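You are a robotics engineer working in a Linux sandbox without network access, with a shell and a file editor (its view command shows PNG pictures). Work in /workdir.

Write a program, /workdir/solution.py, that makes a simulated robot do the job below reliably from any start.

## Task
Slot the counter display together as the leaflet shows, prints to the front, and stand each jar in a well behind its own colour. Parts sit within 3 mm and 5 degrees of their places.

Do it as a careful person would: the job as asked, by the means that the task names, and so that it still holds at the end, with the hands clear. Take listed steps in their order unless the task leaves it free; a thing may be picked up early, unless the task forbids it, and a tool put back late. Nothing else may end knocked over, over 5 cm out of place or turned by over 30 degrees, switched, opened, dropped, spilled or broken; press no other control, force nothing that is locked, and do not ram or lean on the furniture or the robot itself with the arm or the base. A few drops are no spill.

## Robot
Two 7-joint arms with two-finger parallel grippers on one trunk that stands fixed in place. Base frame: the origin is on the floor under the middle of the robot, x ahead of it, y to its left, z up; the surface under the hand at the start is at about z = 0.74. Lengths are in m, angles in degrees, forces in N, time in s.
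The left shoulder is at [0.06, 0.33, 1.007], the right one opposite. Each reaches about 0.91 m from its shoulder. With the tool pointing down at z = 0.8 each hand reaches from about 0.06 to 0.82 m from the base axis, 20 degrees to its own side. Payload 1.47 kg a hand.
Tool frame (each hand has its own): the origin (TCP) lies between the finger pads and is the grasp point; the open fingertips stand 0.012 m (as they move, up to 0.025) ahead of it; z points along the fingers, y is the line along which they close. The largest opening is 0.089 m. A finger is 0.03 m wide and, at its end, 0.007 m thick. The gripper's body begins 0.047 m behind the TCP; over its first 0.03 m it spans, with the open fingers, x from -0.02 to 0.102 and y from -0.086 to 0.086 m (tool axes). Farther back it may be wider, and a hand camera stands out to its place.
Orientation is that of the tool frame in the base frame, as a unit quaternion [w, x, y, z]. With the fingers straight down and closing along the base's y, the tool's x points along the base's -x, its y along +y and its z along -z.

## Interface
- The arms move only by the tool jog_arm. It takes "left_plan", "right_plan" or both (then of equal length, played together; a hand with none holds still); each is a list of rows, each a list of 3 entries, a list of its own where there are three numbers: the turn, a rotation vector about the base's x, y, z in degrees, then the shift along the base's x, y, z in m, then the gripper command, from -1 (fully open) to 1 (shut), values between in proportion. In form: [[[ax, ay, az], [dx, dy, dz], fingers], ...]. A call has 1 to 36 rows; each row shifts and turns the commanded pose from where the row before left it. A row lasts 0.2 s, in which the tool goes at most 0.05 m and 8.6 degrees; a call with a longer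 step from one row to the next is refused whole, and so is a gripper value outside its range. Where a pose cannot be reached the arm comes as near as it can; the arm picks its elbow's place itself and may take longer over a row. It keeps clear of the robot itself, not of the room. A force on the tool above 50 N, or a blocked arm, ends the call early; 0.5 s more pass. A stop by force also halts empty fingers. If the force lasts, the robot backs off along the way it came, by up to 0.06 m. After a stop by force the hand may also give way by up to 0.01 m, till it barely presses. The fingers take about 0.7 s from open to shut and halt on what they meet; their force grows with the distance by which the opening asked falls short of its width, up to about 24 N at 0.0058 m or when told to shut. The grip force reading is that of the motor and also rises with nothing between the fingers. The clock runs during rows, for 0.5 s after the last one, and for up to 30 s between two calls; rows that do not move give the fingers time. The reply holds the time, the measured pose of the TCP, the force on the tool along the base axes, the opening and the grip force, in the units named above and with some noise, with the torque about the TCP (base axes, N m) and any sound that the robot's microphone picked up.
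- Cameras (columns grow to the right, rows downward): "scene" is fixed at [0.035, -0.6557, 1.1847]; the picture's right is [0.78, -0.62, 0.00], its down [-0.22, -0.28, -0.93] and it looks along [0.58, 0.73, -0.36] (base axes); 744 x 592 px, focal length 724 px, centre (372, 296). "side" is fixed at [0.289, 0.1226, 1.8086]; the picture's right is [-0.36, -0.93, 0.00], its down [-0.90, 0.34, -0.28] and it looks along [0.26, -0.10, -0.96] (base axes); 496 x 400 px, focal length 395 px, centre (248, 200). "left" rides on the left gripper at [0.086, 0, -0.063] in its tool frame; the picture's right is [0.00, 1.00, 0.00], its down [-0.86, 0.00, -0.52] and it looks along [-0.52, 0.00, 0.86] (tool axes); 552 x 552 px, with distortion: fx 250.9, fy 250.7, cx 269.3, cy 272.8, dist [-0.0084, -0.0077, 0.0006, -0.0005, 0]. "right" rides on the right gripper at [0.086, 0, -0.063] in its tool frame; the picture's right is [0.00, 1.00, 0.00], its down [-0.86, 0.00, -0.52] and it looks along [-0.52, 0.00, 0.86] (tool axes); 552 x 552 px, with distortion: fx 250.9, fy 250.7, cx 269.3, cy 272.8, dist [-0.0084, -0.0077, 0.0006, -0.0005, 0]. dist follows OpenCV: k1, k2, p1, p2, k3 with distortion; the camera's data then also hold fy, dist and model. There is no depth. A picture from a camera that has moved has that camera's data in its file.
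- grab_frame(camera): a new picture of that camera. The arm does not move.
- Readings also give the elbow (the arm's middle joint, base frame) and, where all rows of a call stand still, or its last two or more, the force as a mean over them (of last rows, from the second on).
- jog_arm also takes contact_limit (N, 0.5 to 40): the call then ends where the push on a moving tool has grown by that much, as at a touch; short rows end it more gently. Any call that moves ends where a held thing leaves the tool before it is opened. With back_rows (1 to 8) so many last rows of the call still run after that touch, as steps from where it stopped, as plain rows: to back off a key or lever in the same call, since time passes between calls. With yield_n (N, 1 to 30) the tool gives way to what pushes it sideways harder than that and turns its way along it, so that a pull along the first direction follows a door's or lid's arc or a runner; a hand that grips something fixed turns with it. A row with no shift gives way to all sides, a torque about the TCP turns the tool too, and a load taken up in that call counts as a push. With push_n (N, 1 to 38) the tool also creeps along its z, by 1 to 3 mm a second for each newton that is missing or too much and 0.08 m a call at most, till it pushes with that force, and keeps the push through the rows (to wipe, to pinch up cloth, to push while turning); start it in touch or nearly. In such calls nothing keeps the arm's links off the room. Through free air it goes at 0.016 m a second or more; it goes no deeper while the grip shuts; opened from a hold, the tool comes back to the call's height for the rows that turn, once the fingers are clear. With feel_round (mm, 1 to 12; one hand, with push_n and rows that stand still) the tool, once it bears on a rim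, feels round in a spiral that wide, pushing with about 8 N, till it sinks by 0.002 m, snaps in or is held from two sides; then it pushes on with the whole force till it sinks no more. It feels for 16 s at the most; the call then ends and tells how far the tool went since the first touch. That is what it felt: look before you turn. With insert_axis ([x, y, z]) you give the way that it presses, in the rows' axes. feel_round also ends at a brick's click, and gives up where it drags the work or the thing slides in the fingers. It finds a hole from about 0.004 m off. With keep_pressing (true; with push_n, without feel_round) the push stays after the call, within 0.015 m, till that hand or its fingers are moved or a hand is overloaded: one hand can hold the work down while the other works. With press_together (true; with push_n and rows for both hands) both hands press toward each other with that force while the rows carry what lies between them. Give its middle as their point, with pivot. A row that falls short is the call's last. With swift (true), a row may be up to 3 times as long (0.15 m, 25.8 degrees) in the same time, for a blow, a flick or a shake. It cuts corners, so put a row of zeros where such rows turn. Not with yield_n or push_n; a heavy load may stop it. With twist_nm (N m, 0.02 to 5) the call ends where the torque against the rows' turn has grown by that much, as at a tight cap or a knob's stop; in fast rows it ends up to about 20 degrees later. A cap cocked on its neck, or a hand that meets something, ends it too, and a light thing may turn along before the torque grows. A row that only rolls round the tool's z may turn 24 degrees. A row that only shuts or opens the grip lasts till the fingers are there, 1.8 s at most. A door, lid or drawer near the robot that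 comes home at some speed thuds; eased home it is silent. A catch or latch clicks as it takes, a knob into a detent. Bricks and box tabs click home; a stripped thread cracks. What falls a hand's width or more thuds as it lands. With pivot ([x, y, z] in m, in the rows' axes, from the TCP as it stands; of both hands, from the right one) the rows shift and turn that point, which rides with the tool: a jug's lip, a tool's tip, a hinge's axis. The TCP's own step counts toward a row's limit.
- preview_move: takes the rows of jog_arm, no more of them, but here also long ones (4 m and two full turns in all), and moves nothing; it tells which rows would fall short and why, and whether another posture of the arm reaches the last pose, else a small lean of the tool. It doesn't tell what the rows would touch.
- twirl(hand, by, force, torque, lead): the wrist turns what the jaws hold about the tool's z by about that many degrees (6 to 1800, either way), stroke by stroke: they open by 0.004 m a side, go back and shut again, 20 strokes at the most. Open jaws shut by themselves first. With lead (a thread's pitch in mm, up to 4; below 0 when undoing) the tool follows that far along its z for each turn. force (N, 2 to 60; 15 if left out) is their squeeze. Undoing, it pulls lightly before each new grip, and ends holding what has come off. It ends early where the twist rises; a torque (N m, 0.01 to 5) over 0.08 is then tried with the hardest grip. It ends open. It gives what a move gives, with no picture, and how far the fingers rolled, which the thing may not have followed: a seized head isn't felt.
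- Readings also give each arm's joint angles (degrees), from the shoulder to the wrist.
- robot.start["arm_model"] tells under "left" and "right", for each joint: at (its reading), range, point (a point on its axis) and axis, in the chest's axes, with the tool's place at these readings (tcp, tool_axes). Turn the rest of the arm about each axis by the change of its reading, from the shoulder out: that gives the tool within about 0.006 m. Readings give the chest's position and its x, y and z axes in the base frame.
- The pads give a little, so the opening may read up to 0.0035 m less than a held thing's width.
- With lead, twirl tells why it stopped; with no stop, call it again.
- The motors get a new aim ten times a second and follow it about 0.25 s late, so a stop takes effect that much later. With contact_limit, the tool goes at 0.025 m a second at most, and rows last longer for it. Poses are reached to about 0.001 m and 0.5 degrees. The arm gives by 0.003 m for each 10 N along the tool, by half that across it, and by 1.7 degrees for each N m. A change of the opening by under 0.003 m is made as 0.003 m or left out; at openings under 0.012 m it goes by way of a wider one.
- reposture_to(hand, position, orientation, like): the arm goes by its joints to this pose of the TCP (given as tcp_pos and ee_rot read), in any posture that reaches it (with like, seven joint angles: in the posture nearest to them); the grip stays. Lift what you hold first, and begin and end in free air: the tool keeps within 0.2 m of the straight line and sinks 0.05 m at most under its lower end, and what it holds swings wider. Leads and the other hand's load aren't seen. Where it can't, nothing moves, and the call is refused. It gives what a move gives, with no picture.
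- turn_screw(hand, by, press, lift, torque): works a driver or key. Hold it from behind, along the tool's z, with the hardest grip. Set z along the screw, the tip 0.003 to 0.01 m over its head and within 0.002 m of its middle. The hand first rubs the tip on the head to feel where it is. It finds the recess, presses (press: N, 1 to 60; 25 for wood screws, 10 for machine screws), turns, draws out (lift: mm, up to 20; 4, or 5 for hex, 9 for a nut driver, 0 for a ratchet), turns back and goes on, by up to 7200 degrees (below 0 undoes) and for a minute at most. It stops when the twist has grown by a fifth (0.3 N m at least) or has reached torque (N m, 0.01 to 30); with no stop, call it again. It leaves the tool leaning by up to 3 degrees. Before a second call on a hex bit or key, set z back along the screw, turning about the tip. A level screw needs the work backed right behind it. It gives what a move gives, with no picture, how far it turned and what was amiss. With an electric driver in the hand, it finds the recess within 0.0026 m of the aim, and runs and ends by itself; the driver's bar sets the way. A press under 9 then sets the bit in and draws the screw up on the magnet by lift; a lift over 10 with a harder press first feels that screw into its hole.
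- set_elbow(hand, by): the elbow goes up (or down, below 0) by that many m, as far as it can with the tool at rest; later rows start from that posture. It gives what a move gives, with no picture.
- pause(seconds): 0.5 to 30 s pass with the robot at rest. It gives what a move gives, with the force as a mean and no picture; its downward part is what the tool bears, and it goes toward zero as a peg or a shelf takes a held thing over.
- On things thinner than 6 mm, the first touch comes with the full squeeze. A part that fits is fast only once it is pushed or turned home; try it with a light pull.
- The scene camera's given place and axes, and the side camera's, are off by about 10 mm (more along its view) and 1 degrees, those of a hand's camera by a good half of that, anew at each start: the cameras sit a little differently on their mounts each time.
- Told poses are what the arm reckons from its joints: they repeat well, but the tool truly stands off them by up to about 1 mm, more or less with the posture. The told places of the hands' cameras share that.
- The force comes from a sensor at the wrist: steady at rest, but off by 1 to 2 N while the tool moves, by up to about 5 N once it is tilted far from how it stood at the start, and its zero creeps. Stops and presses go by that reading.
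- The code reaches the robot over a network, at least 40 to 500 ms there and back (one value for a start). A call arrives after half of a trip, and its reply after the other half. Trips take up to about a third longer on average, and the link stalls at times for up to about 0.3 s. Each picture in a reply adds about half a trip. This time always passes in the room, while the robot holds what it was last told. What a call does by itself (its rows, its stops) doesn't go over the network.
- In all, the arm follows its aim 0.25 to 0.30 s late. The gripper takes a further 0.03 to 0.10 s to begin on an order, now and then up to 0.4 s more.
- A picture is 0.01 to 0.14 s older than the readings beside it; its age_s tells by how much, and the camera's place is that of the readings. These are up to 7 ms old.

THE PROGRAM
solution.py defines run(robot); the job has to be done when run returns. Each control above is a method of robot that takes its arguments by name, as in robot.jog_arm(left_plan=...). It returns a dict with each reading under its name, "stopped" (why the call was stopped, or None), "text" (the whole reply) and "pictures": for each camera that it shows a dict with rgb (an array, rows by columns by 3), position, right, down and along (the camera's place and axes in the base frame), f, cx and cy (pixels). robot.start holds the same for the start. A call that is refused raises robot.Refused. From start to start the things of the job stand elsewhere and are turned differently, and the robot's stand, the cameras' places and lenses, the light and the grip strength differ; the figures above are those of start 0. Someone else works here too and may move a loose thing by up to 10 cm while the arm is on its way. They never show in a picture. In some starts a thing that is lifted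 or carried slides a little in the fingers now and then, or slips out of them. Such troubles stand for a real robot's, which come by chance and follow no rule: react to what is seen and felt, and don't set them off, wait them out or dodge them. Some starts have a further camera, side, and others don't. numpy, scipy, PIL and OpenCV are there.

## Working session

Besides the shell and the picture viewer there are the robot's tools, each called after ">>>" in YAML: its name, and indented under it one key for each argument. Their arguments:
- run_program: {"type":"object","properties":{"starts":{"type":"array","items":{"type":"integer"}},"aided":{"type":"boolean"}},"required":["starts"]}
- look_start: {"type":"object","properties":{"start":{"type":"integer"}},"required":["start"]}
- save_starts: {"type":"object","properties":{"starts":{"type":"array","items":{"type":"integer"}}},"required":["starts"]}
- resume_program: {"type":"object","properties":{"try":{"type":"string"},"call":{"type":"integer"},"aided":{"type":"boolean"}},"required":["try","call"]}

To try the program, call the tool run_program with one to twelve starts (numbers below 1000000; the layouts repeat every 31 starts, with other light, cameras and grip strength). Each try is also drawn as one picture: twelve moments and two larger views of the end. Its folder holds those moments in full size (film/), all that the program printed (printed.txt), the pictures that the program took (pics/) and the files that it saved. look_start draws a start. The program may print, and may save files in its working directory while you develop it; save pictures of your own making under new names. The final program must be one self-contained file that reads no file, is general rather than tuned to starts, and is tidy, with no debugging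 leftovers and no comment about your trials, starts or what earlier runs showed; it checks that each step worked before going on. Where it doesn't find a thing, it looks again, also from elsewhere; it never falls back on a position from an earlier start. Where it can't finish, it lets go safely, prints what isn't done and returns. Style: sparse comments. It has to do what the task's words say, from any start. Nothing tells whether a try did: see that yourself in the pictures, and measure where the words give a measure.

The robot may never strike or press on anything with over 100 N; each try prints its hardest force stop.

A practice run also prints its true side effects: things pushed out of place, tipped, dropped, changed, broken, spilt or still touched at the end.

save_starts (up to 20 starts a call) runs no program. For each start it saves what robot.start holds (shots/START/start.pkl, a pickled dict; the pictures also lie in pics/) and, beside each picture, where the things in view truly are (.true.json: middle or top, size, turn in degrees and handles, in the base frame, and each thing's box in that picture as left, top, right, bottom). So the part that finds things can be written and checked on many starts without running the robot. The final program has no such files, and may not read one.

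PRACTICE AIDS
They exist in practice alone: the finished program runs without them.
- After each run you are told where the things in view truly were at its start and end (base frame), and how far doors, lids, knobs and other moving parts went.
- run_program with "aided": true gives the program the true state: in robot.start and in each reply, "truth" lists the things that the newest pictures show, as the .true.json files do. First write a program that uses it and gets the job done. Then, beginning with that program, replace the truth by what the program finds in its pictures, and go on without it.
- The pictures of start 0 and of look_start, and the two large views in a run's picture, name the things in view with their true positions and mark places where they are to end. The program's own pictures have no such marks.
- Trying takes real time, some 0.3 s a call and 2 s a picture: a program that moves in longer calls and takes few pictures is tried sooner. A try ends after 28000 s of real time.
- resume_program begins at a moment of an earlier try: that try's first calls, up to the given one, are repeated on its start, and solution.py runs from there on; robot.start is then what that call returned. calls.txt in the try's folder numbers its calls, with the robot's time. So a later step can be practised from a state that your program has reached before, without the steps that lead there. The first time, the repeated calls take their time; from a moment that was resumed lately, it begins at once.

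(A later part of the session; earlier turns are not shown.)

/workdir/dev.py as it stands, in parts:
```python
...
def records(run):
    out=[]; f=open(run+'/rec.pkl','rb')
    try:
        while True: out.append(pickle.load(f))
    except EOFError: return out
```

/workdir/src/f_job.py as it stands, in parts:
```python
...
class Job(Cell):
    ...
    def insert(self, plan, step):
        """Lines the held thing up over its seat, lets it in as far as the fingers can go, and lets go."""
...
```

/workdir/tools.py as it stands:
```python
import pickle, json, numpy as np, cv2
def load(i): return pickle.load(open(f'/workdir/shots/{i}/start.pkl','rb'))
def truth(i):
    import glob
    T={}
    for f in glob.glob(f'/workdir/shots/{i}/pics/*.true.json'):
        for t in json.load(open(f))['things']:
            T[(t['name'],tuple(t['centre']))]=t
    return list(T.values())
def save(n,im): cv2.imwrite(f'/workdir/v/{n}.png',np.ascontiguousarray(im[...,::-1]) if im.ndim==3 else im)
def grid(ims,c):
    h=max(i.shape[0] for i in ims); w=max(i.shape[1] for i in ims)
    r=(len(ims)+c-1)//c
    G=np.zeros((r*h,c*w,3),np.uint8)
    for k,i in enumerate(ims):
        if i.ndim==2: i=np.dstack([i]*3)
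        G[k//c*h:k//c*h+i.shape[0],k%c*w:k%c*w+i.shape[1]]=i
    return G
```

```bash
cd /workdir; cat > /tmp/x.py <<'E'
import sys; sys.path.insert(0,'/workdir')
from dev import *
R=records('/workdir/runs/011_start0')
print(set(r['text'][:300] for n,k,r in R if n!='grab_frame'))
n,k,r=R[261-89]; print(np.array([d for a,d,g in k['left_plan']]).T*1e3)
E
python3 /tmp/x.py
```

```text
{'time_s: 248.3\nleft_tcp_pos: [0.3697, 0.4102, 1.0899]\nleft_ee_rot: [0.0, 0.93, 0.368, -0.001]\nleft_wrist_force: [0.0, -0.2, 0.3]\nleft_mean force: [0.05, -0.1, 0.16]\nleft_torque: [0.04, 0.02, -0.01]\nleft_opening: 0.0129\nleft_grasp_force: 0.0\nleft_joint angles: [-21.8, -30.6, 5.3, 124.9, 2.8, 85.7, 25.', 'time_s: 516.9\nleft_tcp_pos: [0.6455, 0.3519, 0.851]\nleft_ee_rot: [-0.001, 0.707, 0.707, 0.001]\nleft_wrist_force: [-0.3, -0.2, 0.2]\nleft_torque: [0.04, -0.03, 0.0]\nleft_opening: 0.0221\nleft_grasp_force: 0.0\nleft_joint angles: [-32.3, 34.6, 36.9, 96.4, -24.1, 57.1, 103.1]\nleft_elbow: [0.247, 0.411, 1.', 'time_s: 487.5\nleft_tcp_pos: [0.6886, 0.0787, 0.9135]\nleft_ee_rot: [-0.184, -0.683, 0.683, -0.183]\nleft_wrist_force: [-0.6, -0.3, 0.3]\nleft_torque: [-0.05, -0.07, 0.02]\nleft_opening: 0.005\nleft_grasp_force: 22.9\nleft_joint angles: [-29.1, 66.7, 76.0, 75.6, -39.4, 64.3, -55.0]\nleft_elbow: [0.324, 0.41', 'time_s: 253.3\nleft_tcp_pos: [0.3697, 0.4102, 1.0899]\nleft_ee_rot: [0.0, 0.93, 0.368, -0.001]\nleft_wrist_force: [0.1, 0.1, 0.1]\nleft_torque: [-0.01, 0.03, 0.0]\nleft_opening: 0.0129\nleft_grasp_force: 0.1\nleft_joint angles: [-21.8, -30.6, 5.3, 124.9, 2.8, 85.7, 25.7]\nleft_elbow: [-0.0349, 0.2872, 1.286', 'time_s: 194.7\nleft_tcp_pos: [0.6415, -0.106, 0.9015]\nleft_ee_rot: [0.0, 0.992, 0.0, 0.13]\nleft_wrist_force: [-0.9, 0.0, 0.2]\nleft_torque: [-0.01, -0.12, 0.01]\nleft_opening: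 0.0129\nleft_grasp_force: 0.0\nleft_joint angles: [29.2, 49.7, 18.7, 59.8, -26.9, 62.7, 50.7]\nleft_elbow: [0.2751, 0.1908, 1.158]', 'time_s: 456.8\nleft_tcp_pos: [0.6881, 0.0789, 1.0372]\nleft_ee_rot: [-0.183, -0.682, 0.683, -0.186]\nleft_wrist_force: [-0.6, 0.2, -2.8]\nleft_torque: [-0.13, -0.07, 0.04]\nleft_opening: 0.005\nleft_grasp_force: 22.5\nleft_joint angles: [-23.8, 59.5, 80.2, 61.0, -34.5, 78.6, -54.7]\nleft_elbow: [0.316, 0.38', 'time_s: 417.7\nleft_tcp_pos: [0.6556, 0.0632, 0.8985]\nleft_ee_rot: [-0.001, 0.71, 0.705, 0.0]\nleft_wrist_force: [-0.4, -0.5, 0.2]\nleft_torque: [0.08, -0.04, 0.0]\nleft_opening: 0.0597\nleft_grasp_force: 0.0\nleft_joint angles: [0.9, 46.0, 37.7, 69.8, -27.5, 73.0, 127.4]\nleft_elbow: [0.2991, 0.2941, 1.18', 'time_s: 303.9\nleft_tcp_pos: [0.37, 0.41, 1.0901]\nleft_ee_rot: [0.0, 0.923, -0.384, 0.001]\nleft_wrist_force: [-0.3, -0.1, -0.1]\nleft_mean force: [-0.2, -0.27, -0.01]\nleft_torque: [0.03, -0.03, 0.0]\nleft_opening: 0.0129\nleft_grasp_force: 0.1\nleft_joint angles: [-8.4, -30.6, -4.4, 124.9, -2.2, 85.6, -5', 'time_s: 211.7\nleft_tcp_pos: [0.6388, 0.1745, 0.8989]\nleft_ee_rot: [0.0, 0.992, -0.001, 0.13]\nleft_wrist_force: [-0.7, -0.1, -0.4]\nleft_torque: [0.0, -0.09, 0.01]\nleft_opening: 0.005\nleft_grasp_force: 22.5\nleft_joint angles: [-3.1, 20.5, 21.0, 107.9, -17.7, 39.6, 28.0]\nleft_elbow: [0.2088, 0.319, 1.2', 'time_s: 320.8\nleft_tcp_pos: [0.4243, 0.0693, 0.8471]\nleft_ee_rot: [-0.22, 0.754, -0.258, 0.563]\nleft_wrist_force: [-5.2, -0.4, -1.8]\nleft_torque: [0.04, -0.45, 0.07]\nleft_opening: 0.0129\nleft_grasp_force: 0.0\nleft_joint angles: [1.0, 19.9, 58.0, 152.3, -117.6, 81.0, 116.5]\nleft_elbow: [0.1851, 0.283', 'time_s: 474.8\nleft_tcp_pos: [0.6882, 0.0786, 0.959]\nleft_ee_rot: [-0.182, -0.682, 0.684, -0.185]\nleft_wrist_force: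 [-0.7, -0.2, -2.8]\nleft_torque: [-0.08, -0.07, 0.03]\nleft_opening: 0.005\nleft_grasp_force: 22.5\nleft_joint angles: [-28.5, 64.2, 78.8, 72.2, -38.2, 69.0, -54.4]\nleft_elbow: [0.32, 0.413', 'time_s: 433.0\nleft_tcp_pos: [0.7015, 0.363, 0.9535]\nleft_ee_rot: [-0.182, -0.682, 0.683, -0.186]\nleft_wrist_force: [-0.3, 0.0, -1.6]\nleft_torque: [-0.12, -0.02, 0.01]\nleft_opening: 0.0597\nleft_grasp_force: 0.0\nleft_joint angles: [-49.4, 67.9, 81.6, 62.8, -37.2, 86.1, -78.0]\nleft_elbow: [0.278, 0.504', 'time_s: 204.0\nleft_tcp_pos: [0.6417, -0.1062, 0.8461]\nleft_ee_rot: [0.001, 0.992, 0.0, 0.13]\nleft_wrist_force: [-0.7, -0.2, 0.1]\nleft_mean force: [-0.79, -0.14, 0.0]\nleft_torque: [-0.01, -0.06, 0.03]\nleft_opening: 0.0053\nleft_grasp_force: 22.6\nleft_joint angles: [28.0, 52.8, 19.5, 63.8, -30.0, 56.4,', 'time_s: 362.6\nleft_tcp_pos: [0.4654, 0.3487, 0.7959]\nleft_ee_rot: [0.001, 0.706, 0.708, 0.002]\nleft_wrist_force: [-0.1, -0.9, -0.8]\nleft_torque: [0.15, 0.01, 0.0]\nleft_opening: 0.0541\nleft_grasp_force: 23.8\nleft_joint angles: [-42.8, 7.8, 39.4, 142.1, -9.5, 31.9, 94.5]\nleft_elbow: [0.141, 0.3601, 1.', 'time_s: 512.1\nleft_tcp_pos: [0.6445, 0.3502, 0.8815]\nleft_ee_rot: [-0.001, 0.707, 0.707, 0.001]\nleft_wrist_force: [-0.3, -0.1, -0.2]\nleft_mean force: [-0.31, -0.24, -0.1]\nleft_torque: [0.01, -0.03, -0.01]\nleft_opening: 0.0221\nleft_grasp_force: 0.0\nleft_joint angles: [-33.3, 32.3, 38.8, 95.0, -22.7, ', 'time_s: 309.2\nleft_tcp_pos: [0.37, 0.41, 1.0901]\nleft_ee_rot: [0.0, 0.923, -0.384, 0.001]\nleft_wrist_force: [-0.3, -0.4, -0.3]\nleft_torque: [0.07, -0.03, -0.01]\nleft_opening: 0.0129\nleft_grasp_force: 0.1\nleft_joint angles: [-8.4, -30.6, -4.4, 124.9, -2.2, 85.6, -57.3]\nleft_elbow: [-0.0442, 0.3191, 1', 'time_s: 526.5\nleft_tcp_pos: [0.6212, 0.0654,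 0.9932]\nleft_ee_rot: [-0.003, 0.706, 0.708, 0.001]\nleft_wrist_force: [-0.1, -0.5, -0.8]\nleft_torque: [0.07, 0.01, 0.0]\nleft_opening: 0.005\nleft_grasp_force: 22.8\nleft_joint angles: [-2.2, 37.1, 43.2, 69.8, -24.7, 82.5, 128.3]\nleft_elbow: [0.268, 0.3021, 1', 'time_s: 346.6\nleft_tcp_pos: [0.4244, 0.0694, 0.8475]\nleft_ee_rot: [-0.22, 0.754, -0.257, 0.563]\nleft_wrist_force: [-5.2, -0.5, -1.9]\nleft_torque: [0.05, -0.47, 0.07]\nleft_opening: 0.0129\nleft_grasp_force: 0.0\nleft_joint angles: [0.9, 19.8, 58.0, 152.3, -117.5, 80.9, 116.6]\nleft_elbow: [0.184, 0.2831', 'time_s: 465.7\nleft_tcp_pos: [0.6883, 0.0788, 0.9574]\nleft_ee_rot: [-0.182, -0.682, 0.684, -0.185]\nleft_wrist_force: [-0.7, 0.2, -2.6]\nleft_torque: [-0.12, -0.07, 0.04]\nleft_opening: 0.005\nleft_grasp_force: 22.7\nleft_joint angles: [-28.6, 64.3, 78.8, 72.3, -38.3, 68.8, -54.4]\nleft_elbow: [0.32, 0.413', 'time_s: 283.8\nleft_tcp_pos: [0.577, 0.0828, 0.8637]\nleft_ee_rot: [0.509, 0.848, 0.076, 0.129]\nleft_wrist_force: [-2.6, 0.3, -4.2]\nleft_torque: [-0.54, -0.34, 0.32]\nleft_opening: 0.0129\nleft_grasp_force: 0.1\nleft_joint angles: [3.9, 21.2, 7.9, 123.7, 96.7, 48.7, -59.6]\nleft_elbow: [0.2139, 0.312, 1.2', 'time_s: 415.5\nleft_tcp_pos: [0.6556, 0.0632, 0.8704]\nleft_ee_rot: [-0.001, 0.71, 0.705, 0.0]\nleft_wrist_force: [0.1, -0.1, 0.1]\nleft_mean force: [-0.38, -0.29, 0.91]\nleft_torque: [0.03, 0.03, 0.0]\nleft_opening: 0.0597\nleft_grasp_force: 0.1\nleft_joint angles: [0.4, 47.6, 37.5, 72.1, -28.7, 69.6, 128.', 'time_s: 440.0\nleft_tcp_pos: [0.7018, 0.3632, 0.8932]\nleft_ee_rot: [-0.182, -0.682, 0.683, -0.186]\nleft_wrist_force: [-0.7, -0.4, -1.5]\nleft_torque: [-0.05, -0.07, 0.04]\nleft_opening: 0.0356\nleft_grasp_force: 0.2\nleft_joint angles: [-51.6, 72.4, 80.0, 68.6, -40.6, 80.0, -78.4]\nleft_elbow: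 [0.2761, 0.', 'time_s: 269.2\nleft_tcp_pos: [0.577, 0.0828, 0.8637]\nleft_ee_rot: [0.509, 0.848, 0.076, 0.129]\nleft_wrist_force: [-2.4, 0.3, -3.9]\nleft_torque: [-0.5, -0.31, 0.29]\nleft_opening: 0.0129\nleft_grasp_force: 0.0\nleft_joint angles: [3.9, 21.2, 7.9, 123.7, 96.7, 48.7, -59.6]\nleft_elbow: [0.2139, 0.312, 1.26', 'time_s: 196.3\nleft_tcp_pos: [0.6409, -0.1052, 0.9014]\nleft_ee_rot: [0.0, 0.992, 0.0, 0.13]\nleft_wrist_force: [-0.7, -0.2, 0.0]\nleft_mean force: [-0.84, -0.14, 0.03]\nleft_torque: [0.03, -0.09, 0.02]\nleft_opening: 0.0215\nleft_grasp_force: 0.0\nleft_joint angles: [29.0, 49.4, 18.8, 60.4, -26.9, 62.4, 50', 'time_s: 368.0\nleft_tcp_pos: [0.654, 0.0636, 0.9164]\nleft_ee_rot: [0.001, 0.707, 0.707, 0.001]\nleft_wrist_force: [-0.3, -0.3, -0.6]\nleft_torque: [0.06, -0.02, 0.0]\nleft_opening: 0.0541\nleft_grasp_force: 24.3\nleft_joint angles: [1.0, 44.6, 37.8, 69.1, -26.6, 74.6, 127.5]\nleft_elbow: [0.2952, 0.294, 1.', 'time_s: 360.4\nleft_tcp_pos: [0.4657, 0.3486, 0.777]\nleft_ee_rot: [0.001, 0.707, 0.707, 0.002]\nleft_wrist_force: [-1.2, -1.3, 3.2]\nleft_mean force: [-0.68, -0.57, 1.99]\nleft_torque: [0.13, -0.05, -0.08]\nleft_opening: 0.0541\nleft_grasp_force: 24.5\nleft_joint angles: [-41.5, 11.7, 37.4, 142.2, -14.8, 2', 'time_s: 471.6\nleft_tcp_pos: [0.6883, 0.0787, 0.9571]\nleft_ee_rot: [-0.182, -0.682, 0.684, -0.185]\nleft_wrist_force: [-0.7, 0.1, -2.7]\nleft_torque: [-0.11, -0.06, 0.04]\nleft_opening: 0.005\nleft_grasp_force: 22.4\nleft_joint angles: [-28.5, 64.4, 78.7, 72.3, -38.3, 68.8, -54.4]\nleft_elbow: [0.3211, 0.4', 'time_s: 353.9\nleft_tcp_pos: [0.4649, 0.3484, 0.8098]\nleft_ee_rot: [0.0, 0.707, 0.707, 0.001]\nleft_wrist_force: [0.0, -0.5, 0.2]\nleft_mean force: [-0.01, -0.43, 0.16]\nleft_torque: [0.08, 0.02, 0.0]\nleft_opening: 0.0759\nleft_grasp_force: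 0.1\nleft_joint angles: [-39.5, 4.8, 36.6, 141.8, -5.2, 34.4, 91.', 'time_s: 260.5\nleft_tcp_pos: [0.3696, 0.4102, 1.0899]\nleft_ee_rot: [0.0, 0.93, 0.368, -0.001]\nleft_wrist_force: [0.2, -0.2, 0.2]\nleft_torque: [0.03, 0.05, 0.0]\nleft_opening: 0.0129\nleft_grasp_force: 0.0\nleft_joint angles: [-21.8, -30.6, 5.3, 124.9, 2.8, 85.7, 25.7]\nleft_elbow: [-0.0349, 0.2872, 1.286', 'time_s: 270.7\nleft_tcp_pos: [0.577, 0.0828, 0.8637]\nleft_ee_rot: [0.509, 0.848, 0.076, 0.129]\nleft_wrist_force: [-2.8, 0.3, -4.1]\nleft_torque: [-0.53, -0.35, 0.34]\nleft_opening: 0.0129\nleft_grasp_force: 0.1\nleft_joint angles: [3.9, 21.2, 7.9, 123.7, 96.7, 48.7, -59.6]\nleft_elbow: [0.2139, 0.312, 1.2', 'time_s: 233.6\nleft_tcp_pos: [0.6389, 0.1749, 0.8506]\nleft_ee_rot: [0.0, 0.991, 0.0, 0.131]\nleft_wrist_force: [-0.6, -0.2, -0.2]\nleft_mean force: [-0.74, -0.04, 0.45]\nleft_torque: [0.04, -0.09, 0.02]\nleft_opening: 0.0129\nleft_grasp_force: 0.0\nleft_joint angles: [-3.6, 25.3, 20.9, 110.0, -22.9, 33.6, ', 'time_s: 217.2\nleft_tcp_pos: [0.6386, 0.1744, 0.8987]\nleft_ee_rot: [0.0, 0.992, 0.0, 0.13]\nleft_wrist_force: [-0.8, -0.2, -0.3]\nleft_torque: [0.03, -0.11, 0.01]\nleft_opening: 0.0053\nleft_grasp_force: 22.3\nleft_joint angles: [-3.1, 20.5, 21.0, 108.0, -17.7, 39.6, 28.1]\nleft_elbow: [0.2088, 0.319, 1.26', 'time_s: 351.9\nleft_tcp_pos: [0.4646, 0.3487, 0.8101]\nleft_ee_rot: [0.001, 0.708, 0.706, -0.001]\nleft_wrist_force: [0.0, -0.4, 0.1]\nleft_torque: [0.09, 0.01, -0.01]\nleft_opening: 0.0129\nleft_grasp_force: 0.0\nleft_joint angles: [-39.7, 4.7, 36.7, 141.8, -4.8, 34.5, 90.7]\nleft_elbow: [0.1311, 0.3479, 1', 'time_s: 396.0\nleft_tcp_pos: [0.6541, 0.0604, 0.8901]\nleft_ee_rot: [0.001, 0.707, 0.707, 0.002]\nleft_wrist_force: [-0.1, -0.5, -0.9]\nleft_torque: [0.09, 0.01, 0.0]\nleft_opening: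 0.0541\nleft_grasp_force: 24.1\nleft_joint angles: [0.3, 46.4, 38.6, 71.1, -28.6, 71.7, 128.8]\nleft_elbow: [0.2998, 0.2959, 1', 'time_s: 280.8\nleft_tcp_pos: [0.577, 0.0828, 0.8637]\nleft_ee_rot: [0.509, 0.848, 0.076, 0.129]\nleft_wrist_force: [-2.8, 0.2, -3.9]\nleft_mean force: [-2.66, 0.24, -4.02]\nleft_torque: [-0.49, -0.34, 0.33]\nleft_opening: 0.0129\nleft_grasp_force: 0.0\nleft_joint angles: [3.9, 21.2, 7.9, 123.7, 96.7, 48.7, ', 'time_s: 326.5\nleft_tcp_pos: [0.4244, 0.0694, 0.8475]\nleft_ee_rot: [-0.22, 0.754, -0.257, 0.563]\nleft_wrist_force: [-5.0, -0.5, -1.8]\nleft_torque: [0.05, -0.45, 0.08]\nleft_opening: 0.0129\nleft_grasp_force: 0.0\nleft_joint angles: [0.9, 19.8, 58.0, 152.3, -117.6, 80.9, 116.6]\nleft_elbow: [0.1851, 0.283', 'time_s: 265.1\nleft_tcp_pos: [0.5775, 0.0824, 0.8634]\nleft_ee_rot: [0.509, 0.848, 0.075, 0.128]\nleft_wrist_force: [-2.5, 0.3, -3.8]\nleft_torque: [-0.5, -0.32, 0.3]\nleft_opening: 0.0129\nleft_grasp_force: 0.1\nleft_joint angles: [3.9, 21.3, 7.9, 123.5, 96.7, 48.8, -59.6]\nleft_elbow: [0.2139, 0.312, 1.26', 'time_s: 332.7\nleft_tcp_pos: [0.4243, 0.0694, 0.8475]\nleft_ee_rot: [-0.22, 0.754, -0.257, 0.563]\nleft_wrist_force: [-5.2, -0.5, -1.9]\nleft_torque: [0.05, -0.47, 0.08]\nleft_opening: 0.0129\nleft_grasp_force: 0.0\nleft_joint angles: [0.9, 19.8, 58.0, 152.3, -117.6, 80.9, 116.6]\nleft_elbow: [0.1851, 0.283', 'time_s: 404.2\nleft_tcp_pos: [0.6543, 0.061, 0.8901]\nleft_ee_rot: [0.001, 0.706, 0.708, 0.001]\nleft_wrist_force: [-0.2, -0.4, -0.7]\nleft_torque: [0.08, -0.01, 0.0]\nleft_opening: 0.0541\nleft_grasp_force: 23.9\nleft_joint angles: [0.4, 46.4, 38.3, 71.1, -28.4, 71.6, 128.7]\nleft_elbow: [0.3, 0.296, 1.178', 'time_s: 491.0\nleft_tcp_pos: [0.6882, 0.0789, 0.9116]\nleft_ee_rot: [-0.184, -0.683, 0.683, -0.183]\nleft_wrist_force: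 [-0.6, 0.3, -1.8]\nleft_mean force: [-0.69, -0.02, -1.14]\nleft_torque: [-0.17, -0.06, 0.03]\nleft_opening: 0.0129\nleft_grasp_force: 0.1\nleft_joint angles: [-29.3, 66.8, 76.0, 75.9, -39.4', 'time_s: 223.8\nleft_tcp_pos: [0.6387, 0.1754, 0.8705]\nleft_ee_rot: [0.0, 0.992, 0.0, 0.13]\nleft_wrist_force: [-1.0, -0.1, -0.4]\nleft_torque: [0.02, -0.13, 0.02]\nleft_opening: 0.0053\nleft_grasp_force: 22.7\nleft_joint angles: [-4.6, 23.2, 22.2, 109.5, -21.2, 36.1, 30.6]\nleft_elbow: [0.2209, 0.323, 1.25', 'time_s: 373.1\nleft_tcp_pos: [0.654, 0.0635, 0.9164]\nleft_ee_rot: [0.001, 0.707, 0.707, 0.001]\nleft_wrist_force: [0.1, -0.1, -0.9]\nleft_torque: [0.03, 0.02, 0.0]\nleft_opening: 0.0541\nleft_grasp_force: 24.0\nleft_joint angles: [1.0, 44.6, 37.8, 69.1, -26.6, 74.6, 127.5]\nleft_elbow: [0.2952, 0.294, 1.18', 'time_s: 400.9\nleft_tcp_pos: [0.6547, 0.0611, 0.8851]\nleft_ee_rot: [0.001, 0.707, 0.707, 0.002]\nleft_wrist_force: [-0.1, -0.3, 0.2]\nleft_torque: [0.08, -0.02, 0.01]\nleft_opening: 0.0541\nleft_grasp_force: 23.5\nleft_joint angles: [0.3, 46.7, 38.3, 71.4, -28.6, 71.1, 128.8]\nleft_elbow: [0.3009, 0.2959, ', 'every row is in reach', 'time_s: 295.1\nleft_tcp_pos: [0.37, 0.4099, 1.0901]\nleft_ee_rot: [0.0, 0.923, -0.384, 0.001]\nleft_wrist_force: [0.0, -0.3, -0.1]\nleft_torque: [0.05, 0.01, 0.0]\nleft_opening: 0.0129\nleft_grasp_force: 0.0\nleft_joint angles: [-8.4, -30.6, -4.4, 124.9, -2.2, 85.6, -57.3]\nleft_elbow: [-0.0429, 0.319, 1.28', 'time_s: 484.9\nleft_tcp_pos: [0.6887, 0.0785, 0.9172]\nleft_ee_rot: [0.185, 0.683, -0.682, 0.183]\nleft_wrist_force: [-0.7, -0.2, -2.8]\nleft_torque: [-0.09, -0.06, 0.03]\nleft_opening: 0.005\nleft_grasp_force: 22.6\nleft_joint angles: [-29.0, 66.6, 76.3, 75.2, -39.2, 64.8, -54.9]\nleft_elbow: [0.3241, 0.41', 'time_s: 306.1\nleft_tcp_pos: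 [0.37, 0.41, 1.0901]\nleft_ee_rot: [0.0, 0.923, -0.384, 0.001]\nleft_wrist_force: [0.0, -0.3, -0.1]\nleft_torque: [0.06, 0.02, 0.0]\nleft_opening: 0.0129\nleft_grasp_force: 0.0\nleft_joint angles: [-8.4, -30.6, -4.4, 124.9, -2.2, 85.6, -57.3]\nleft_elbow: [-0.0429, 0.319, 1.2859', 'time_s: 324.9\nleft_tcp_pos: [0.4244, 0.0695, 0.8475]\nleft_ee_rot: [-0.22, 0.754, -0.257, 0.563]\nleft_wrist_force: [-5.0, -0.2, -2.2]\nleft_torque: [0.04, -0.5, 0.04]\nleft_opening: 0.0129\nleft_grasp_force: 0.0\nleft_joint angles: [0.9, 19.8, 58.0, 152.3, -117.6, 80.9, 116.6]\nleft_elbow: [0.184, 0.2831,', 'time_s: 468.8\nleft_tcp_pos: [0.6881, 0.0788, 0.9584]\nleft_ee_rot: [-0.182, -0.682, 0.684, -0.185]\nleft_wrist_force: [-1.1, 0.0, -3.0]\nleft_torque: [-0.13, -0.12, 0.07]\nleft_opening: 0.005\nleft_grasp_force: 22.4\nleft_joint angles: [-28.5, 64.3, 78.8, 72.2, -38.2, 68.9, -54.4]\nleft_elbow: [0.32, 0.413', 'time_s: 521.8\nleft_tcp_pos: [0.6451, 0.351, 0.871]\nleft_ee_rot: [-0.003, 0.707, 0.707, 0.001]\nleft_wrist_force: [-0.3, -0.2, -0.8]\nleft_torque: [0.03, -0.02, -0.01]\nleft_opening: 0.005\nleft_grasp_force: 22.7\nleft_joint angles: [-32.2, 33.0, 37.3, 95.2, -22.8, 59.8, 102.4]\nleft_elbow: [0.2411, 0.4071', 'time_s: 230.2\nleft_tcp_pos: [0.6393, 0.1748, 0.8518]\nleft_ee_rot: [0.0, 0.992, 0.0, 0.13]\nleft_wrist_force: [-3.0, 0.6, 2.7]\nleft_torque: [0.02, -0.11, 0.0]\nleft_opening: 0.0053\nleft_grasp_force: 22.8\nleft_joint angles: [-3.7, 25.2, 21.0, 109.8, -22.7, 33.9, 31.9]\nleft_elbow: [0.2299, 0.322, 1.251]\n', 'time_s: 442.6\nleft_tcp_pos: [0.7018, 0.3632, 0.8935]\nleft_ee_rot: [-0.182, -0.683, 0.683, -0.185]\nleft_wrist_force: [-1.0, 0.1, -1.5]\nleft_mean force: [-0.85, 0.03, -1.53]\nleft_torque: [-0.08, 0.0, 0.04]\nleft_opening: 0.0053\nleft_grasp_force: 22.7\nleft_joint angles: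 [-51.5, 72.3, 79.9, 68.5, -40.5, ', 'time_s: 450.6\nleft_tcp_pos: [0.6879, 0.0785, 1.0365]\nleft_ee_rot: [-0.182, -0.682, 0.684, -0.185]\nleft_wrist_force: [-0.7, -0.1, -2.7]\nleft_torque: [-0.09, -0.07, 0.04]\nleft_opening: 0.005\nleft_grasp_force: 22.3\nleft_joint angles: [-23.8, 59.5, 80.2, 61.1, -34.6, 78.6, -54.7]\nleft_elbow: [0.3159, 0.', 'time_s: 379.9\nleft_tcp_pos: [0.6545, 0.0635, 0.9167]\nleft_ee_rot: [0.001, 0.707, 0.707, 0.001]\nleft_wrist_force: [-0.2, -0.7, -1.1]\nleft_torque: [0.12, -0.01, 0.0]\nleft_opening: 0.0541\nleft_grasp_force: 24.1\nleft_joint angles: [1.1, 44.7, 37.7, 68.7, -26.6, 74.8, 127.4]\nleft_elbow: [0.2949, 0.2931, ', 'time_s: 201.6\nleft_tcp_pos: [0.6416, -0.1063, 0.846]\nleft_ee_rot: [0.0, 0.992, -0.001, 0.13]\nleft_wrist_force: [-1.0, -0.1, 0.0]\nleft_torque: [0.02, -0.13, 0.02]\nleft_opening: 0.0215\nleft_grasp_force: 0.1\nleft_joint angles: [28.0, 52.9, 19.6, 63.8, -30.0, 56.4, 53.4]\nleft_elbow: [0.2841, 0.191, 1.14', 'time_s: 277.2\nleft_tcp_pos: [0.577, 0.0828, 0.8637]\nleft_ee_rot: [0.509, 0.848, 0.076, 0.129]\nleft_wrist_force: [-2.6, 0.3, -4.1]\nleft_torque: [-0.53, -0.34, 0.31]\nleft_opening: 0.0129\nleft_grasp_force: 0.0\nleft_joint angles: [3.9, 21.2, 7.9, 123.7, 96.7, 48.7, -59.6]\nleft_elbow: [0.2139, 0.312, 1.2', 'time_s: 246.7\nleft_tcp_pos: [0.3697, 0.4102, 1.0898]\nleft_ee_rot: [0.0, 0.93, 0.368, -0.001]\nleft_wrist_force: [0.1, 0.0, 0.1]\nleft_torque: [0.01, 0.03, 0.0]\nleft_opening: 0.0129\nleft_grasp_force: 0.1\nleft_joint angles: [-21.8, -30.6, 5.3, 124.9, 2.8, 85.7, 25.7]\nleft_elbow: [-0.0349, 0.2872, 1.286]', 'time_s: 494.4\nleft_tcp_pos: [0.688, 0.0792, 0.9658]\nleft_ee_rot: [0.183, 0.683, -0.683, 0.184]\nleft_wrist_force: [-0.5, 0.1, -1.8]\nleft_torque: [-0.14, -0.04, 0.01]\nleft_opening: 0.0129\nleft_grasp_force: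 0.0\nleft_joint angles: [-28.0, 62.9, 77.7, 71.3, -36.2, 69.5, -55.0]\nleft_elbow: [0.3192, 0.4092', 'time_s: 358.0\nleft_tcp_pos: [0.4656, 0.3486, 0.7766]\nleft_ee_rot: [-0.001, 0.707, 0.707, 0.001]\nleft_wrist_force: [-0.3, -0.3, 0.0]\nleft_torque: [0.07, -0.03, 0.0]\nleft_opening: 0.0759\nleft_grasp_force: 0.1\nleft_joint angles: [-41.5, 11.8, 37.4, 142.1, -14.8, 29.3, 98.3]\nleft_elbow: [0.157, 0.3731, ', 'time_s: 314.4\nleft_tcp_pos: [0.3699, 0.4101, 1.0898]\nleft_ee_rot: [0.001, 0.37, 0.929, 0.0]\nleft_wrist_force: [-0.5, -0.4, -0.2]\nleft_torque: [0.07, -0.07, -0.01]\nleft_opening: 0.0129\nleft_grasp_force: 0.0\nleft_joint angles: [-13.8, -30.6, -0.6, 125.0, -0.2, 85.4, 122.4]\nleft_elbow: [-0.0409, 0.3059', 'time_s: 336.6\nleft_tcp_pos: [0.4244, 0.0694, 0.8475]\nleft_ee_rot: [-0.22, 0.754, -0.257, 0.563]\nleft_wrist_force: [-5.4, -0.4, -1.9]\nleft_mean force: [-5.13, -0.51, -1.9]\nleft_torque: [0.05, -0.47, 0.06]\nleft_opening: 0.0129\nleft_grasp_force: 0.0\nleft_joint angles: [0.9, 19.8, 58.0, 152.3, -117.6, 8', 'time_s: 503.1\nleft_tcp_pos: [0.688, 0.0792, 0.9656]\nleft_ee_rot: [-0.184, -0.683, 0.683, -0.183]\nleft_wrist_force: [-0.5, -0.3, -1.8]\nleft_torque: [-0.09, -0.04, 0.02]\nleft_opening: 0.0129\nleft_grasp_force: 0.1\nleft_joint angles: [-28.2, 64.0, 79.2, 71.2, -38.0, 70.2, -54.2]\nleft_elbow: [0.32, 0.411', 'time_s: 338.8\nleft_tcp_pos: [0.4244, 0.0694, 0.8475]\nleft_ee_rot: [-0.22, 0.754, -0.257, 0.563]\nleft_wrist_force: [-5.0, -0.8, -1.9]\nleft_torque: [0.06, -0.46, 0.11]\nleft_opening: 0.0129\nleft_grasp_force: 0.0\nleft_joint angles: [0.9, 19.8, 58.0, 152.3, -117.6, 80.9, 116.6]\nleft_elbow: [0.1851, 0.283', 'time_s: 236.8\nleft_tcp_pos: [0.639, 0.1747, 0.9012]\nleft_ee_rot: [0.0, 0.991, 0.0, 0.131]\nleft_wrist_force: [-0.8, -0.1, -0.5]\nleft_torque: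 [0.02, -0.12, 0.01]\nleft_opening: 0.0129\nleft_grasp_force: 0.0\nleft_joint angles: [-4.9, 20.6, 23.0, 107.8, -18.7, 40.0, 28.7]\nleft_elbow: [0.2091, 0.3222, 1.26', 'time_s: 405.4\nleft_tcp_pos: [0.6559, 0.0628, 0.8899]\nleft_ee_rot: [-0.004, 0.71, 0.704, 0.001]\nleft_wrist_force: [-0.6, -0.5, -0.9]\nleft_torque: [0.09, -0.07, 0.0]\nleft_opening: 0.0541\nleft_grasp_force: 23.9\nleft_joint angles: [0.7, 47.0, 38.2, 69.9, -28.5, 72.7, 127.9]\nleft_elbow: [0.3019, 0.294, 1', 'time_s: 519.5\nleft_tcp_pos: [0.6458, 0.351, 0.8514]\nleft_ee_rot: [-0.004, 0.707, 0.707, 0.001]\nleft_wrist_force: [-0.5, -0.2, 0.1]\nleft_mean force: [-0.31, -0.12, 0.23]\nleft_torque: [0.09, -0.05, 0.0]\nleft_opening: 0.005\nleft_grasp_force: 22.6\nleft_joint angles: [-31.9, 34.7, 36.7, 96.1, -24.3, 57.6', 'time_s: 389.8\nleft_tcp_pos: [0.6545, 0.0622, 0.8906]\nleft_ee_rot: [0.001, 0.706, 0.708, 0.001]\nleft_wrist_force: [0.2, -0.6, -0.6]\nleft_torque: [0.09, 0.04, 0.0]\nleft_opening: 0.0541\nleft_grasp_force: 24.0\nleft_joint angles: [0.1, 46.4, 38.7, 71.2, -28.6, 71.7, 128.7]\nleft_elbow: [0.2999, 0.2972, 1.', 'time_s: 392.9\nleft_tcp_pos: [0.6543, 0.0608, 0.89]\nleft_ee_rot: [0.001, 0.707, 0.707, 0.002]\nleft_wrist_force: [0.0, 0.1, -1.0]\nleft_torque: [0.0, 0.02, 0.0]\nleft_opening: 0.0541\nleft_grasp_force: 23.9\nleft_joint angles: [0.3, 46.5, 38.6, 70.9, -28.6, 71.8, 128.7]\nleft_elbow: [0.301, 0.296, 1.1792]\n', 'time_s: 386.5\nleft_tcp_pos: [0.6537, 0.0616, 0.8899]\nleft_ee_rot: [0.001, 0.707, 0.707, 0.002]\nleft_wrist_force: [-0.3, -0.2, -0.7]\nleft_torque: [0.05, -0.03, 0.0]\nleft_opening: 0.0541\nleft_grasp_force: 24.3\nleft_joint angles: [0.1, 46.3, 38.7, 71.4, -28.6, 71.6, 128.8]\nleft_elbow: [0.2999, 0.2972, ', 'time_s: 297.1\nleft_tcp_pos: [0.37, 0.41, 1.0901]\nleft_ee_rot: [0.0, 0.923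, -0.384, 0.001]\nleft_wrist_force: [-0.1, -0.2, 0.0]\nleft_mean force: [-0.14, -0.21, 0.01]\nleft_torque: [0.04, 0.01, -0.01]\nleft_opening: 0.0129\nleft_grasp_force: 0.0\nleft_joint angles: [-8.4, -30.6, -4.4, 124.9, -2.2, 85.6, -5', 'time_s: 255.9\nleft_tcp_pos: [0.3697, 0.4102, 1.0899]\nleft_ee_rot: [0.0, 0.93, 0.368, -0.001]\nleft_wrist_force: [0.0, -0.1, -0.1]\nleft_mean force: [0.11, -0.13, 0.12]\nleft_torque: [0.02, 0.02, 0.0]\nleft_opening: 0.0129\nleft_grasp_force: 0.0\nleft_joint angles: [-21.8, -30.6, 5.3, 124.9, 2.8, 85.7, 25.', 'time_s: 460.9\nleft_tcp_pos: [0.6884, 0.0794, 1.0127]\nleft_ee_rot: [-0.183, -0.682, 0.683, -0.186]\nleft_wrist_force: [-0.8, 0.1, -2.5]\nleft_torque: [-0.1, -0.08, 0.05]\nleft_opening: 0.005\nleft_grasp_force: 22.4\nleft_joint angles: [-25.8, 60.5, 79.6, 65.4, -35.0, 75.1, -54.7]\nleft_elbow: [0.316, 0.397', 'time_s: 242.8\nleft_tcp_pos: [0.3692, 0.4105, 1.0902]\nleft_ee_rot: [0.002, 0.929, 0.369, 0.0]\nleft_wrist_force: [0.1, -0.2, -0.1]\nleft_torque: [0.04, 0.03, 0.0]\nleft_opening: 0.0129\nleft_grasp_force: 0.1\nleft_joint angles: [-21.9, -30.8, 5.2, 125.0, 2.9, 85.7, 25.7]\nleft_elbow: [-0.036, 0.2859, 1.285', 'time_s: 425.7\nleft_tcp_pos: [0.6558, 0.0634, 0.8982]\nleft_ee_rot: [-0.001, 0.71, 0.705, 0.0]\nleft_wrist_force: [-0.5, -0.4, 0.0]\nleft_torque: [0.08, -0.06, 0.0]\nleft_opening: 0.0597\nleft_grasp_force: 0.2\nleft_joint angles: [0.9, 46.1, 37.7, 69.7, -27.5, 73.0, 127.4]\nleft_elbow: [0.2991, 0.294, 1.18]', 'time_s: 207.0\nleft_tcp_pos: [0.6408, -0.1066, 0.8652]\nleft_ee_rot: [0.0, 0.992, 0.0, 0.13]\nleft_wrist_force: [-1.2, 0.0, -0.4]\nleft_torque: [0.01, -0.16, 0.01]\nleft_opening: 0.005\nleft_grasp_force: 22.8\nleft_joint angles: [28.1, 51.6, 19.8, 62.8, -29.3, 58.5, 52.7]\nleft_elbow: [0.2811, 0.1919, 1.149', 'time_s: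 258.0\nleft_tcp_pos: [0.3697, 0.4102, 1.0899]\nleft_ee_rot: [0.0, 0.93, 0.368, -0.001]\nleft_wrist_force: [0.1, -0.1, 0.0]\nleft_torque: [0.02, 0.03, 0.0]\nleft_opening: 0.0129\nleft_grasp_force: 0.0\nleft_joint angles: [-21.8, -30.6, 5.3, 124.9, 2.8, 85.7, 25.7]\nleft_elbow: [-0.0349, 0.2872, 1.286', 'time_s: 444.8\nleft_tcp_pos: [0.7018, 0.3635, 0.913]\nleft_ee_rot: [-0.181, -0.682, 0.683, -0.186]\nleft_wrist_force: [-0.5, 0.0, -2.8]\nleft_torque: [-0.12, -0.05, 0.02]\nleft_opening: 0.005\nleft_grasp_force: 22.1\nleft_joint angles: [-51.1, 70.8, 80.5, 67.1, -39.4, 81.8, -78.2]\nleft_elbow: [0.276, 0.515', 'time_s: 510.4\nleft_tcp_pos: [0.6446, 0.3505, 0.8818]\nleft_ee_rot: [-0.001, 0.707, 0.708, 0.001]\nleft_wrist_force: [-0.3, -0.4, 0.0]\nleft_torque: [0.06, -0.03, -0.01]\nleft_opening: 0.0129\nleft_grasp_force: 0.0\nleft_joint angles: [-33.4, 32.2, 38.8, 94.9, -22.6, 60.9, 102.4]\nleft_elbow: [0.2378, 0.408', 'time_s: 290.5\nleft_tcp_pos: [0.3695, 0.4103, 1.0899]\nleft_ee_rot: [0.001, 0.923, -0.384, 0.002]\nleft_wrist_force: [0.0, -0.2, 0.2]\nleft_torque: [0.04, 0.02, 0.0]\nleft_opening: 0.0129\nleft_grasp_force: 0.1\nleft_joint angles: [-8.4, -30.7, -4.5, 125.0, -2.2, 85.5, -57.4]\nleft_elbow: [-0.0441, 0.319, 1', 'time_s: 411.7\nleft_tcp_pos: [0.656, 0.0628, 0.8723]\nleft_ee_rot: [-0.001, 0.71, 0.705, 0.0]\nleft_wrist_force: [-1.1, -0.3, 1.8]\nleft_torque: [-0.02, -0.05, 0.04]\nleft_opening: 0.0541\nleft_grasp_force: 23.4\nleft_joint angles: [0.5, 47.6, 37.6, 71.8, -28.7, 69.9, 128.2]\nleft_elbow: [0.3037, 0.2961, 1.', 'time_s: 434.8\nleft_tcp_pos: [0.7014, 0.3633, 0.9539]\nleft_ee_rot: [-0.181, -0.682, 0.683, -0.186]\nleft_wrist_force: [-0.7, -0.1, -1.8]\nleft_mean force: [-0.67, 0.07, -1.78]\nleft_torque: [-0.12, -0.08, 0.04]\nleft_opening: 0.0356\nleft_grasp_force: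 0.0\nleft_joint angles: [-49.5, 67.8, 81.6, 62.9, -37.2', 'time_s: 221.5\nleft_tcp_pos: [0.6387, 0.1737, 0.8758]\nleft_ee_rot: [0.0, 0.992, 0.0, 0.13]\nleft_wrist_force: [-0.6, -0.3, -0.4]\nleft_torque: [0.04, -0.08, 0.02]\nleft_opening: 0.0053\nleft_grasp_force: 22.7\nleft_joint angles: [-4.6, 22.9, 22.4, 109.0, -20.9, 36.9, 30.5]\nleft_elbow: [0.2198, 0.3229, 1.2', 'time_s: 301.1\nleft_tcp_pos: [0.37, 0.41, 1.0901]\nleft_ee_rot: [0.0, 0.923, -0.384, 0.001]\nleft_wrist_force: [-0.3, -0.3, 0.0]\nleft_torque: [0.05, -0.02, 0.0]\nleft_opening: 0.0129\nleft_grasp_force: 0.1\nleft_joint angles: [-8.4, -30.6, -4.4, 124.9, -2.2, 85.6, -57.3]\nleft_elbow: [-0.0429, 0.319, 1.285', 'time_s: 384.3\nleft_tcp_pos: [0.6547, 0.0616, 0.8934]\nleft_ee_rot: [0.0, 0.707, 0.707, 0.001]\nleft_wrist_force: [-0.3, -0.2, -0.8]\nleft_torque: [0.04, -0.02, 0.01]\nleft_opening: 0.0541\nleft_grasp_force: 23.8\nleft_joint angles: [0.3, 46.4, 38.8, 70.5, -28.7, 72.3, 128.7]\nleft_elbow: [0.3, 0.2961, 1.17'}
[[  0.     0.     0.     0.     0.    -2.38  -2.38  -2.38  -2.38  -2.38  -2.38  -2.38  -2.38  -2.38  -2.38]
 [  0.     0.     0.     0.     0.   -28.59 -28.59 -28.59 -28.59 -28.59 -28.59 -28.59 -28.59 -28.59 -28.59]
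 [ 25.    25.    25.    25.     0.     2.32   2.32   2.32   2.32   2.32   2.32   2.32   2.32   2.32   2.32]]
```

```bash
cd /workdir && wc -l src/*.py harness.py dev.py tools.py t5.py && cat build.sh lg.sh cfg.json
```

```text
  218 src/a_shapes.py
  319 src/b_vision.py
  282 src/c_motion.py
  115 src/d_grasps.py
  209 src/e_cell.py
  198 src/f_job.py
  183 harness.py
   40 dev.py
   18 tools.py
   30 t5.py
 1612 total
#!/bin/bash
cd /workdir
cat src/[a-z]_*.py > solution.py
[ "$1" = dev ] && cat harness.py >> solution.py
python3 -c "import solution" && rm -f log.txt
#!/bin/bash
# lg.sh run [from-regex] [n] [width]
f=$(ls -d /workdir/runs/$1*/ | head -1)log.txt
awk -v pat="${2:-.}" '$0 ~ pat {p=1} p' $f | grep -v "travel .* True" | sed 's/  */ /g; s/\[ /[/g; s/ \]/]/g; s/-0\. /0 /g; s/0\. /0 /g; s/ cpu 0\.[0-9]$//' | cut -c1-${4:-220} | head -${3:-80}
{"stop":8,"resume":"/workdir/runs/010_start0/state0.pkl"}
```

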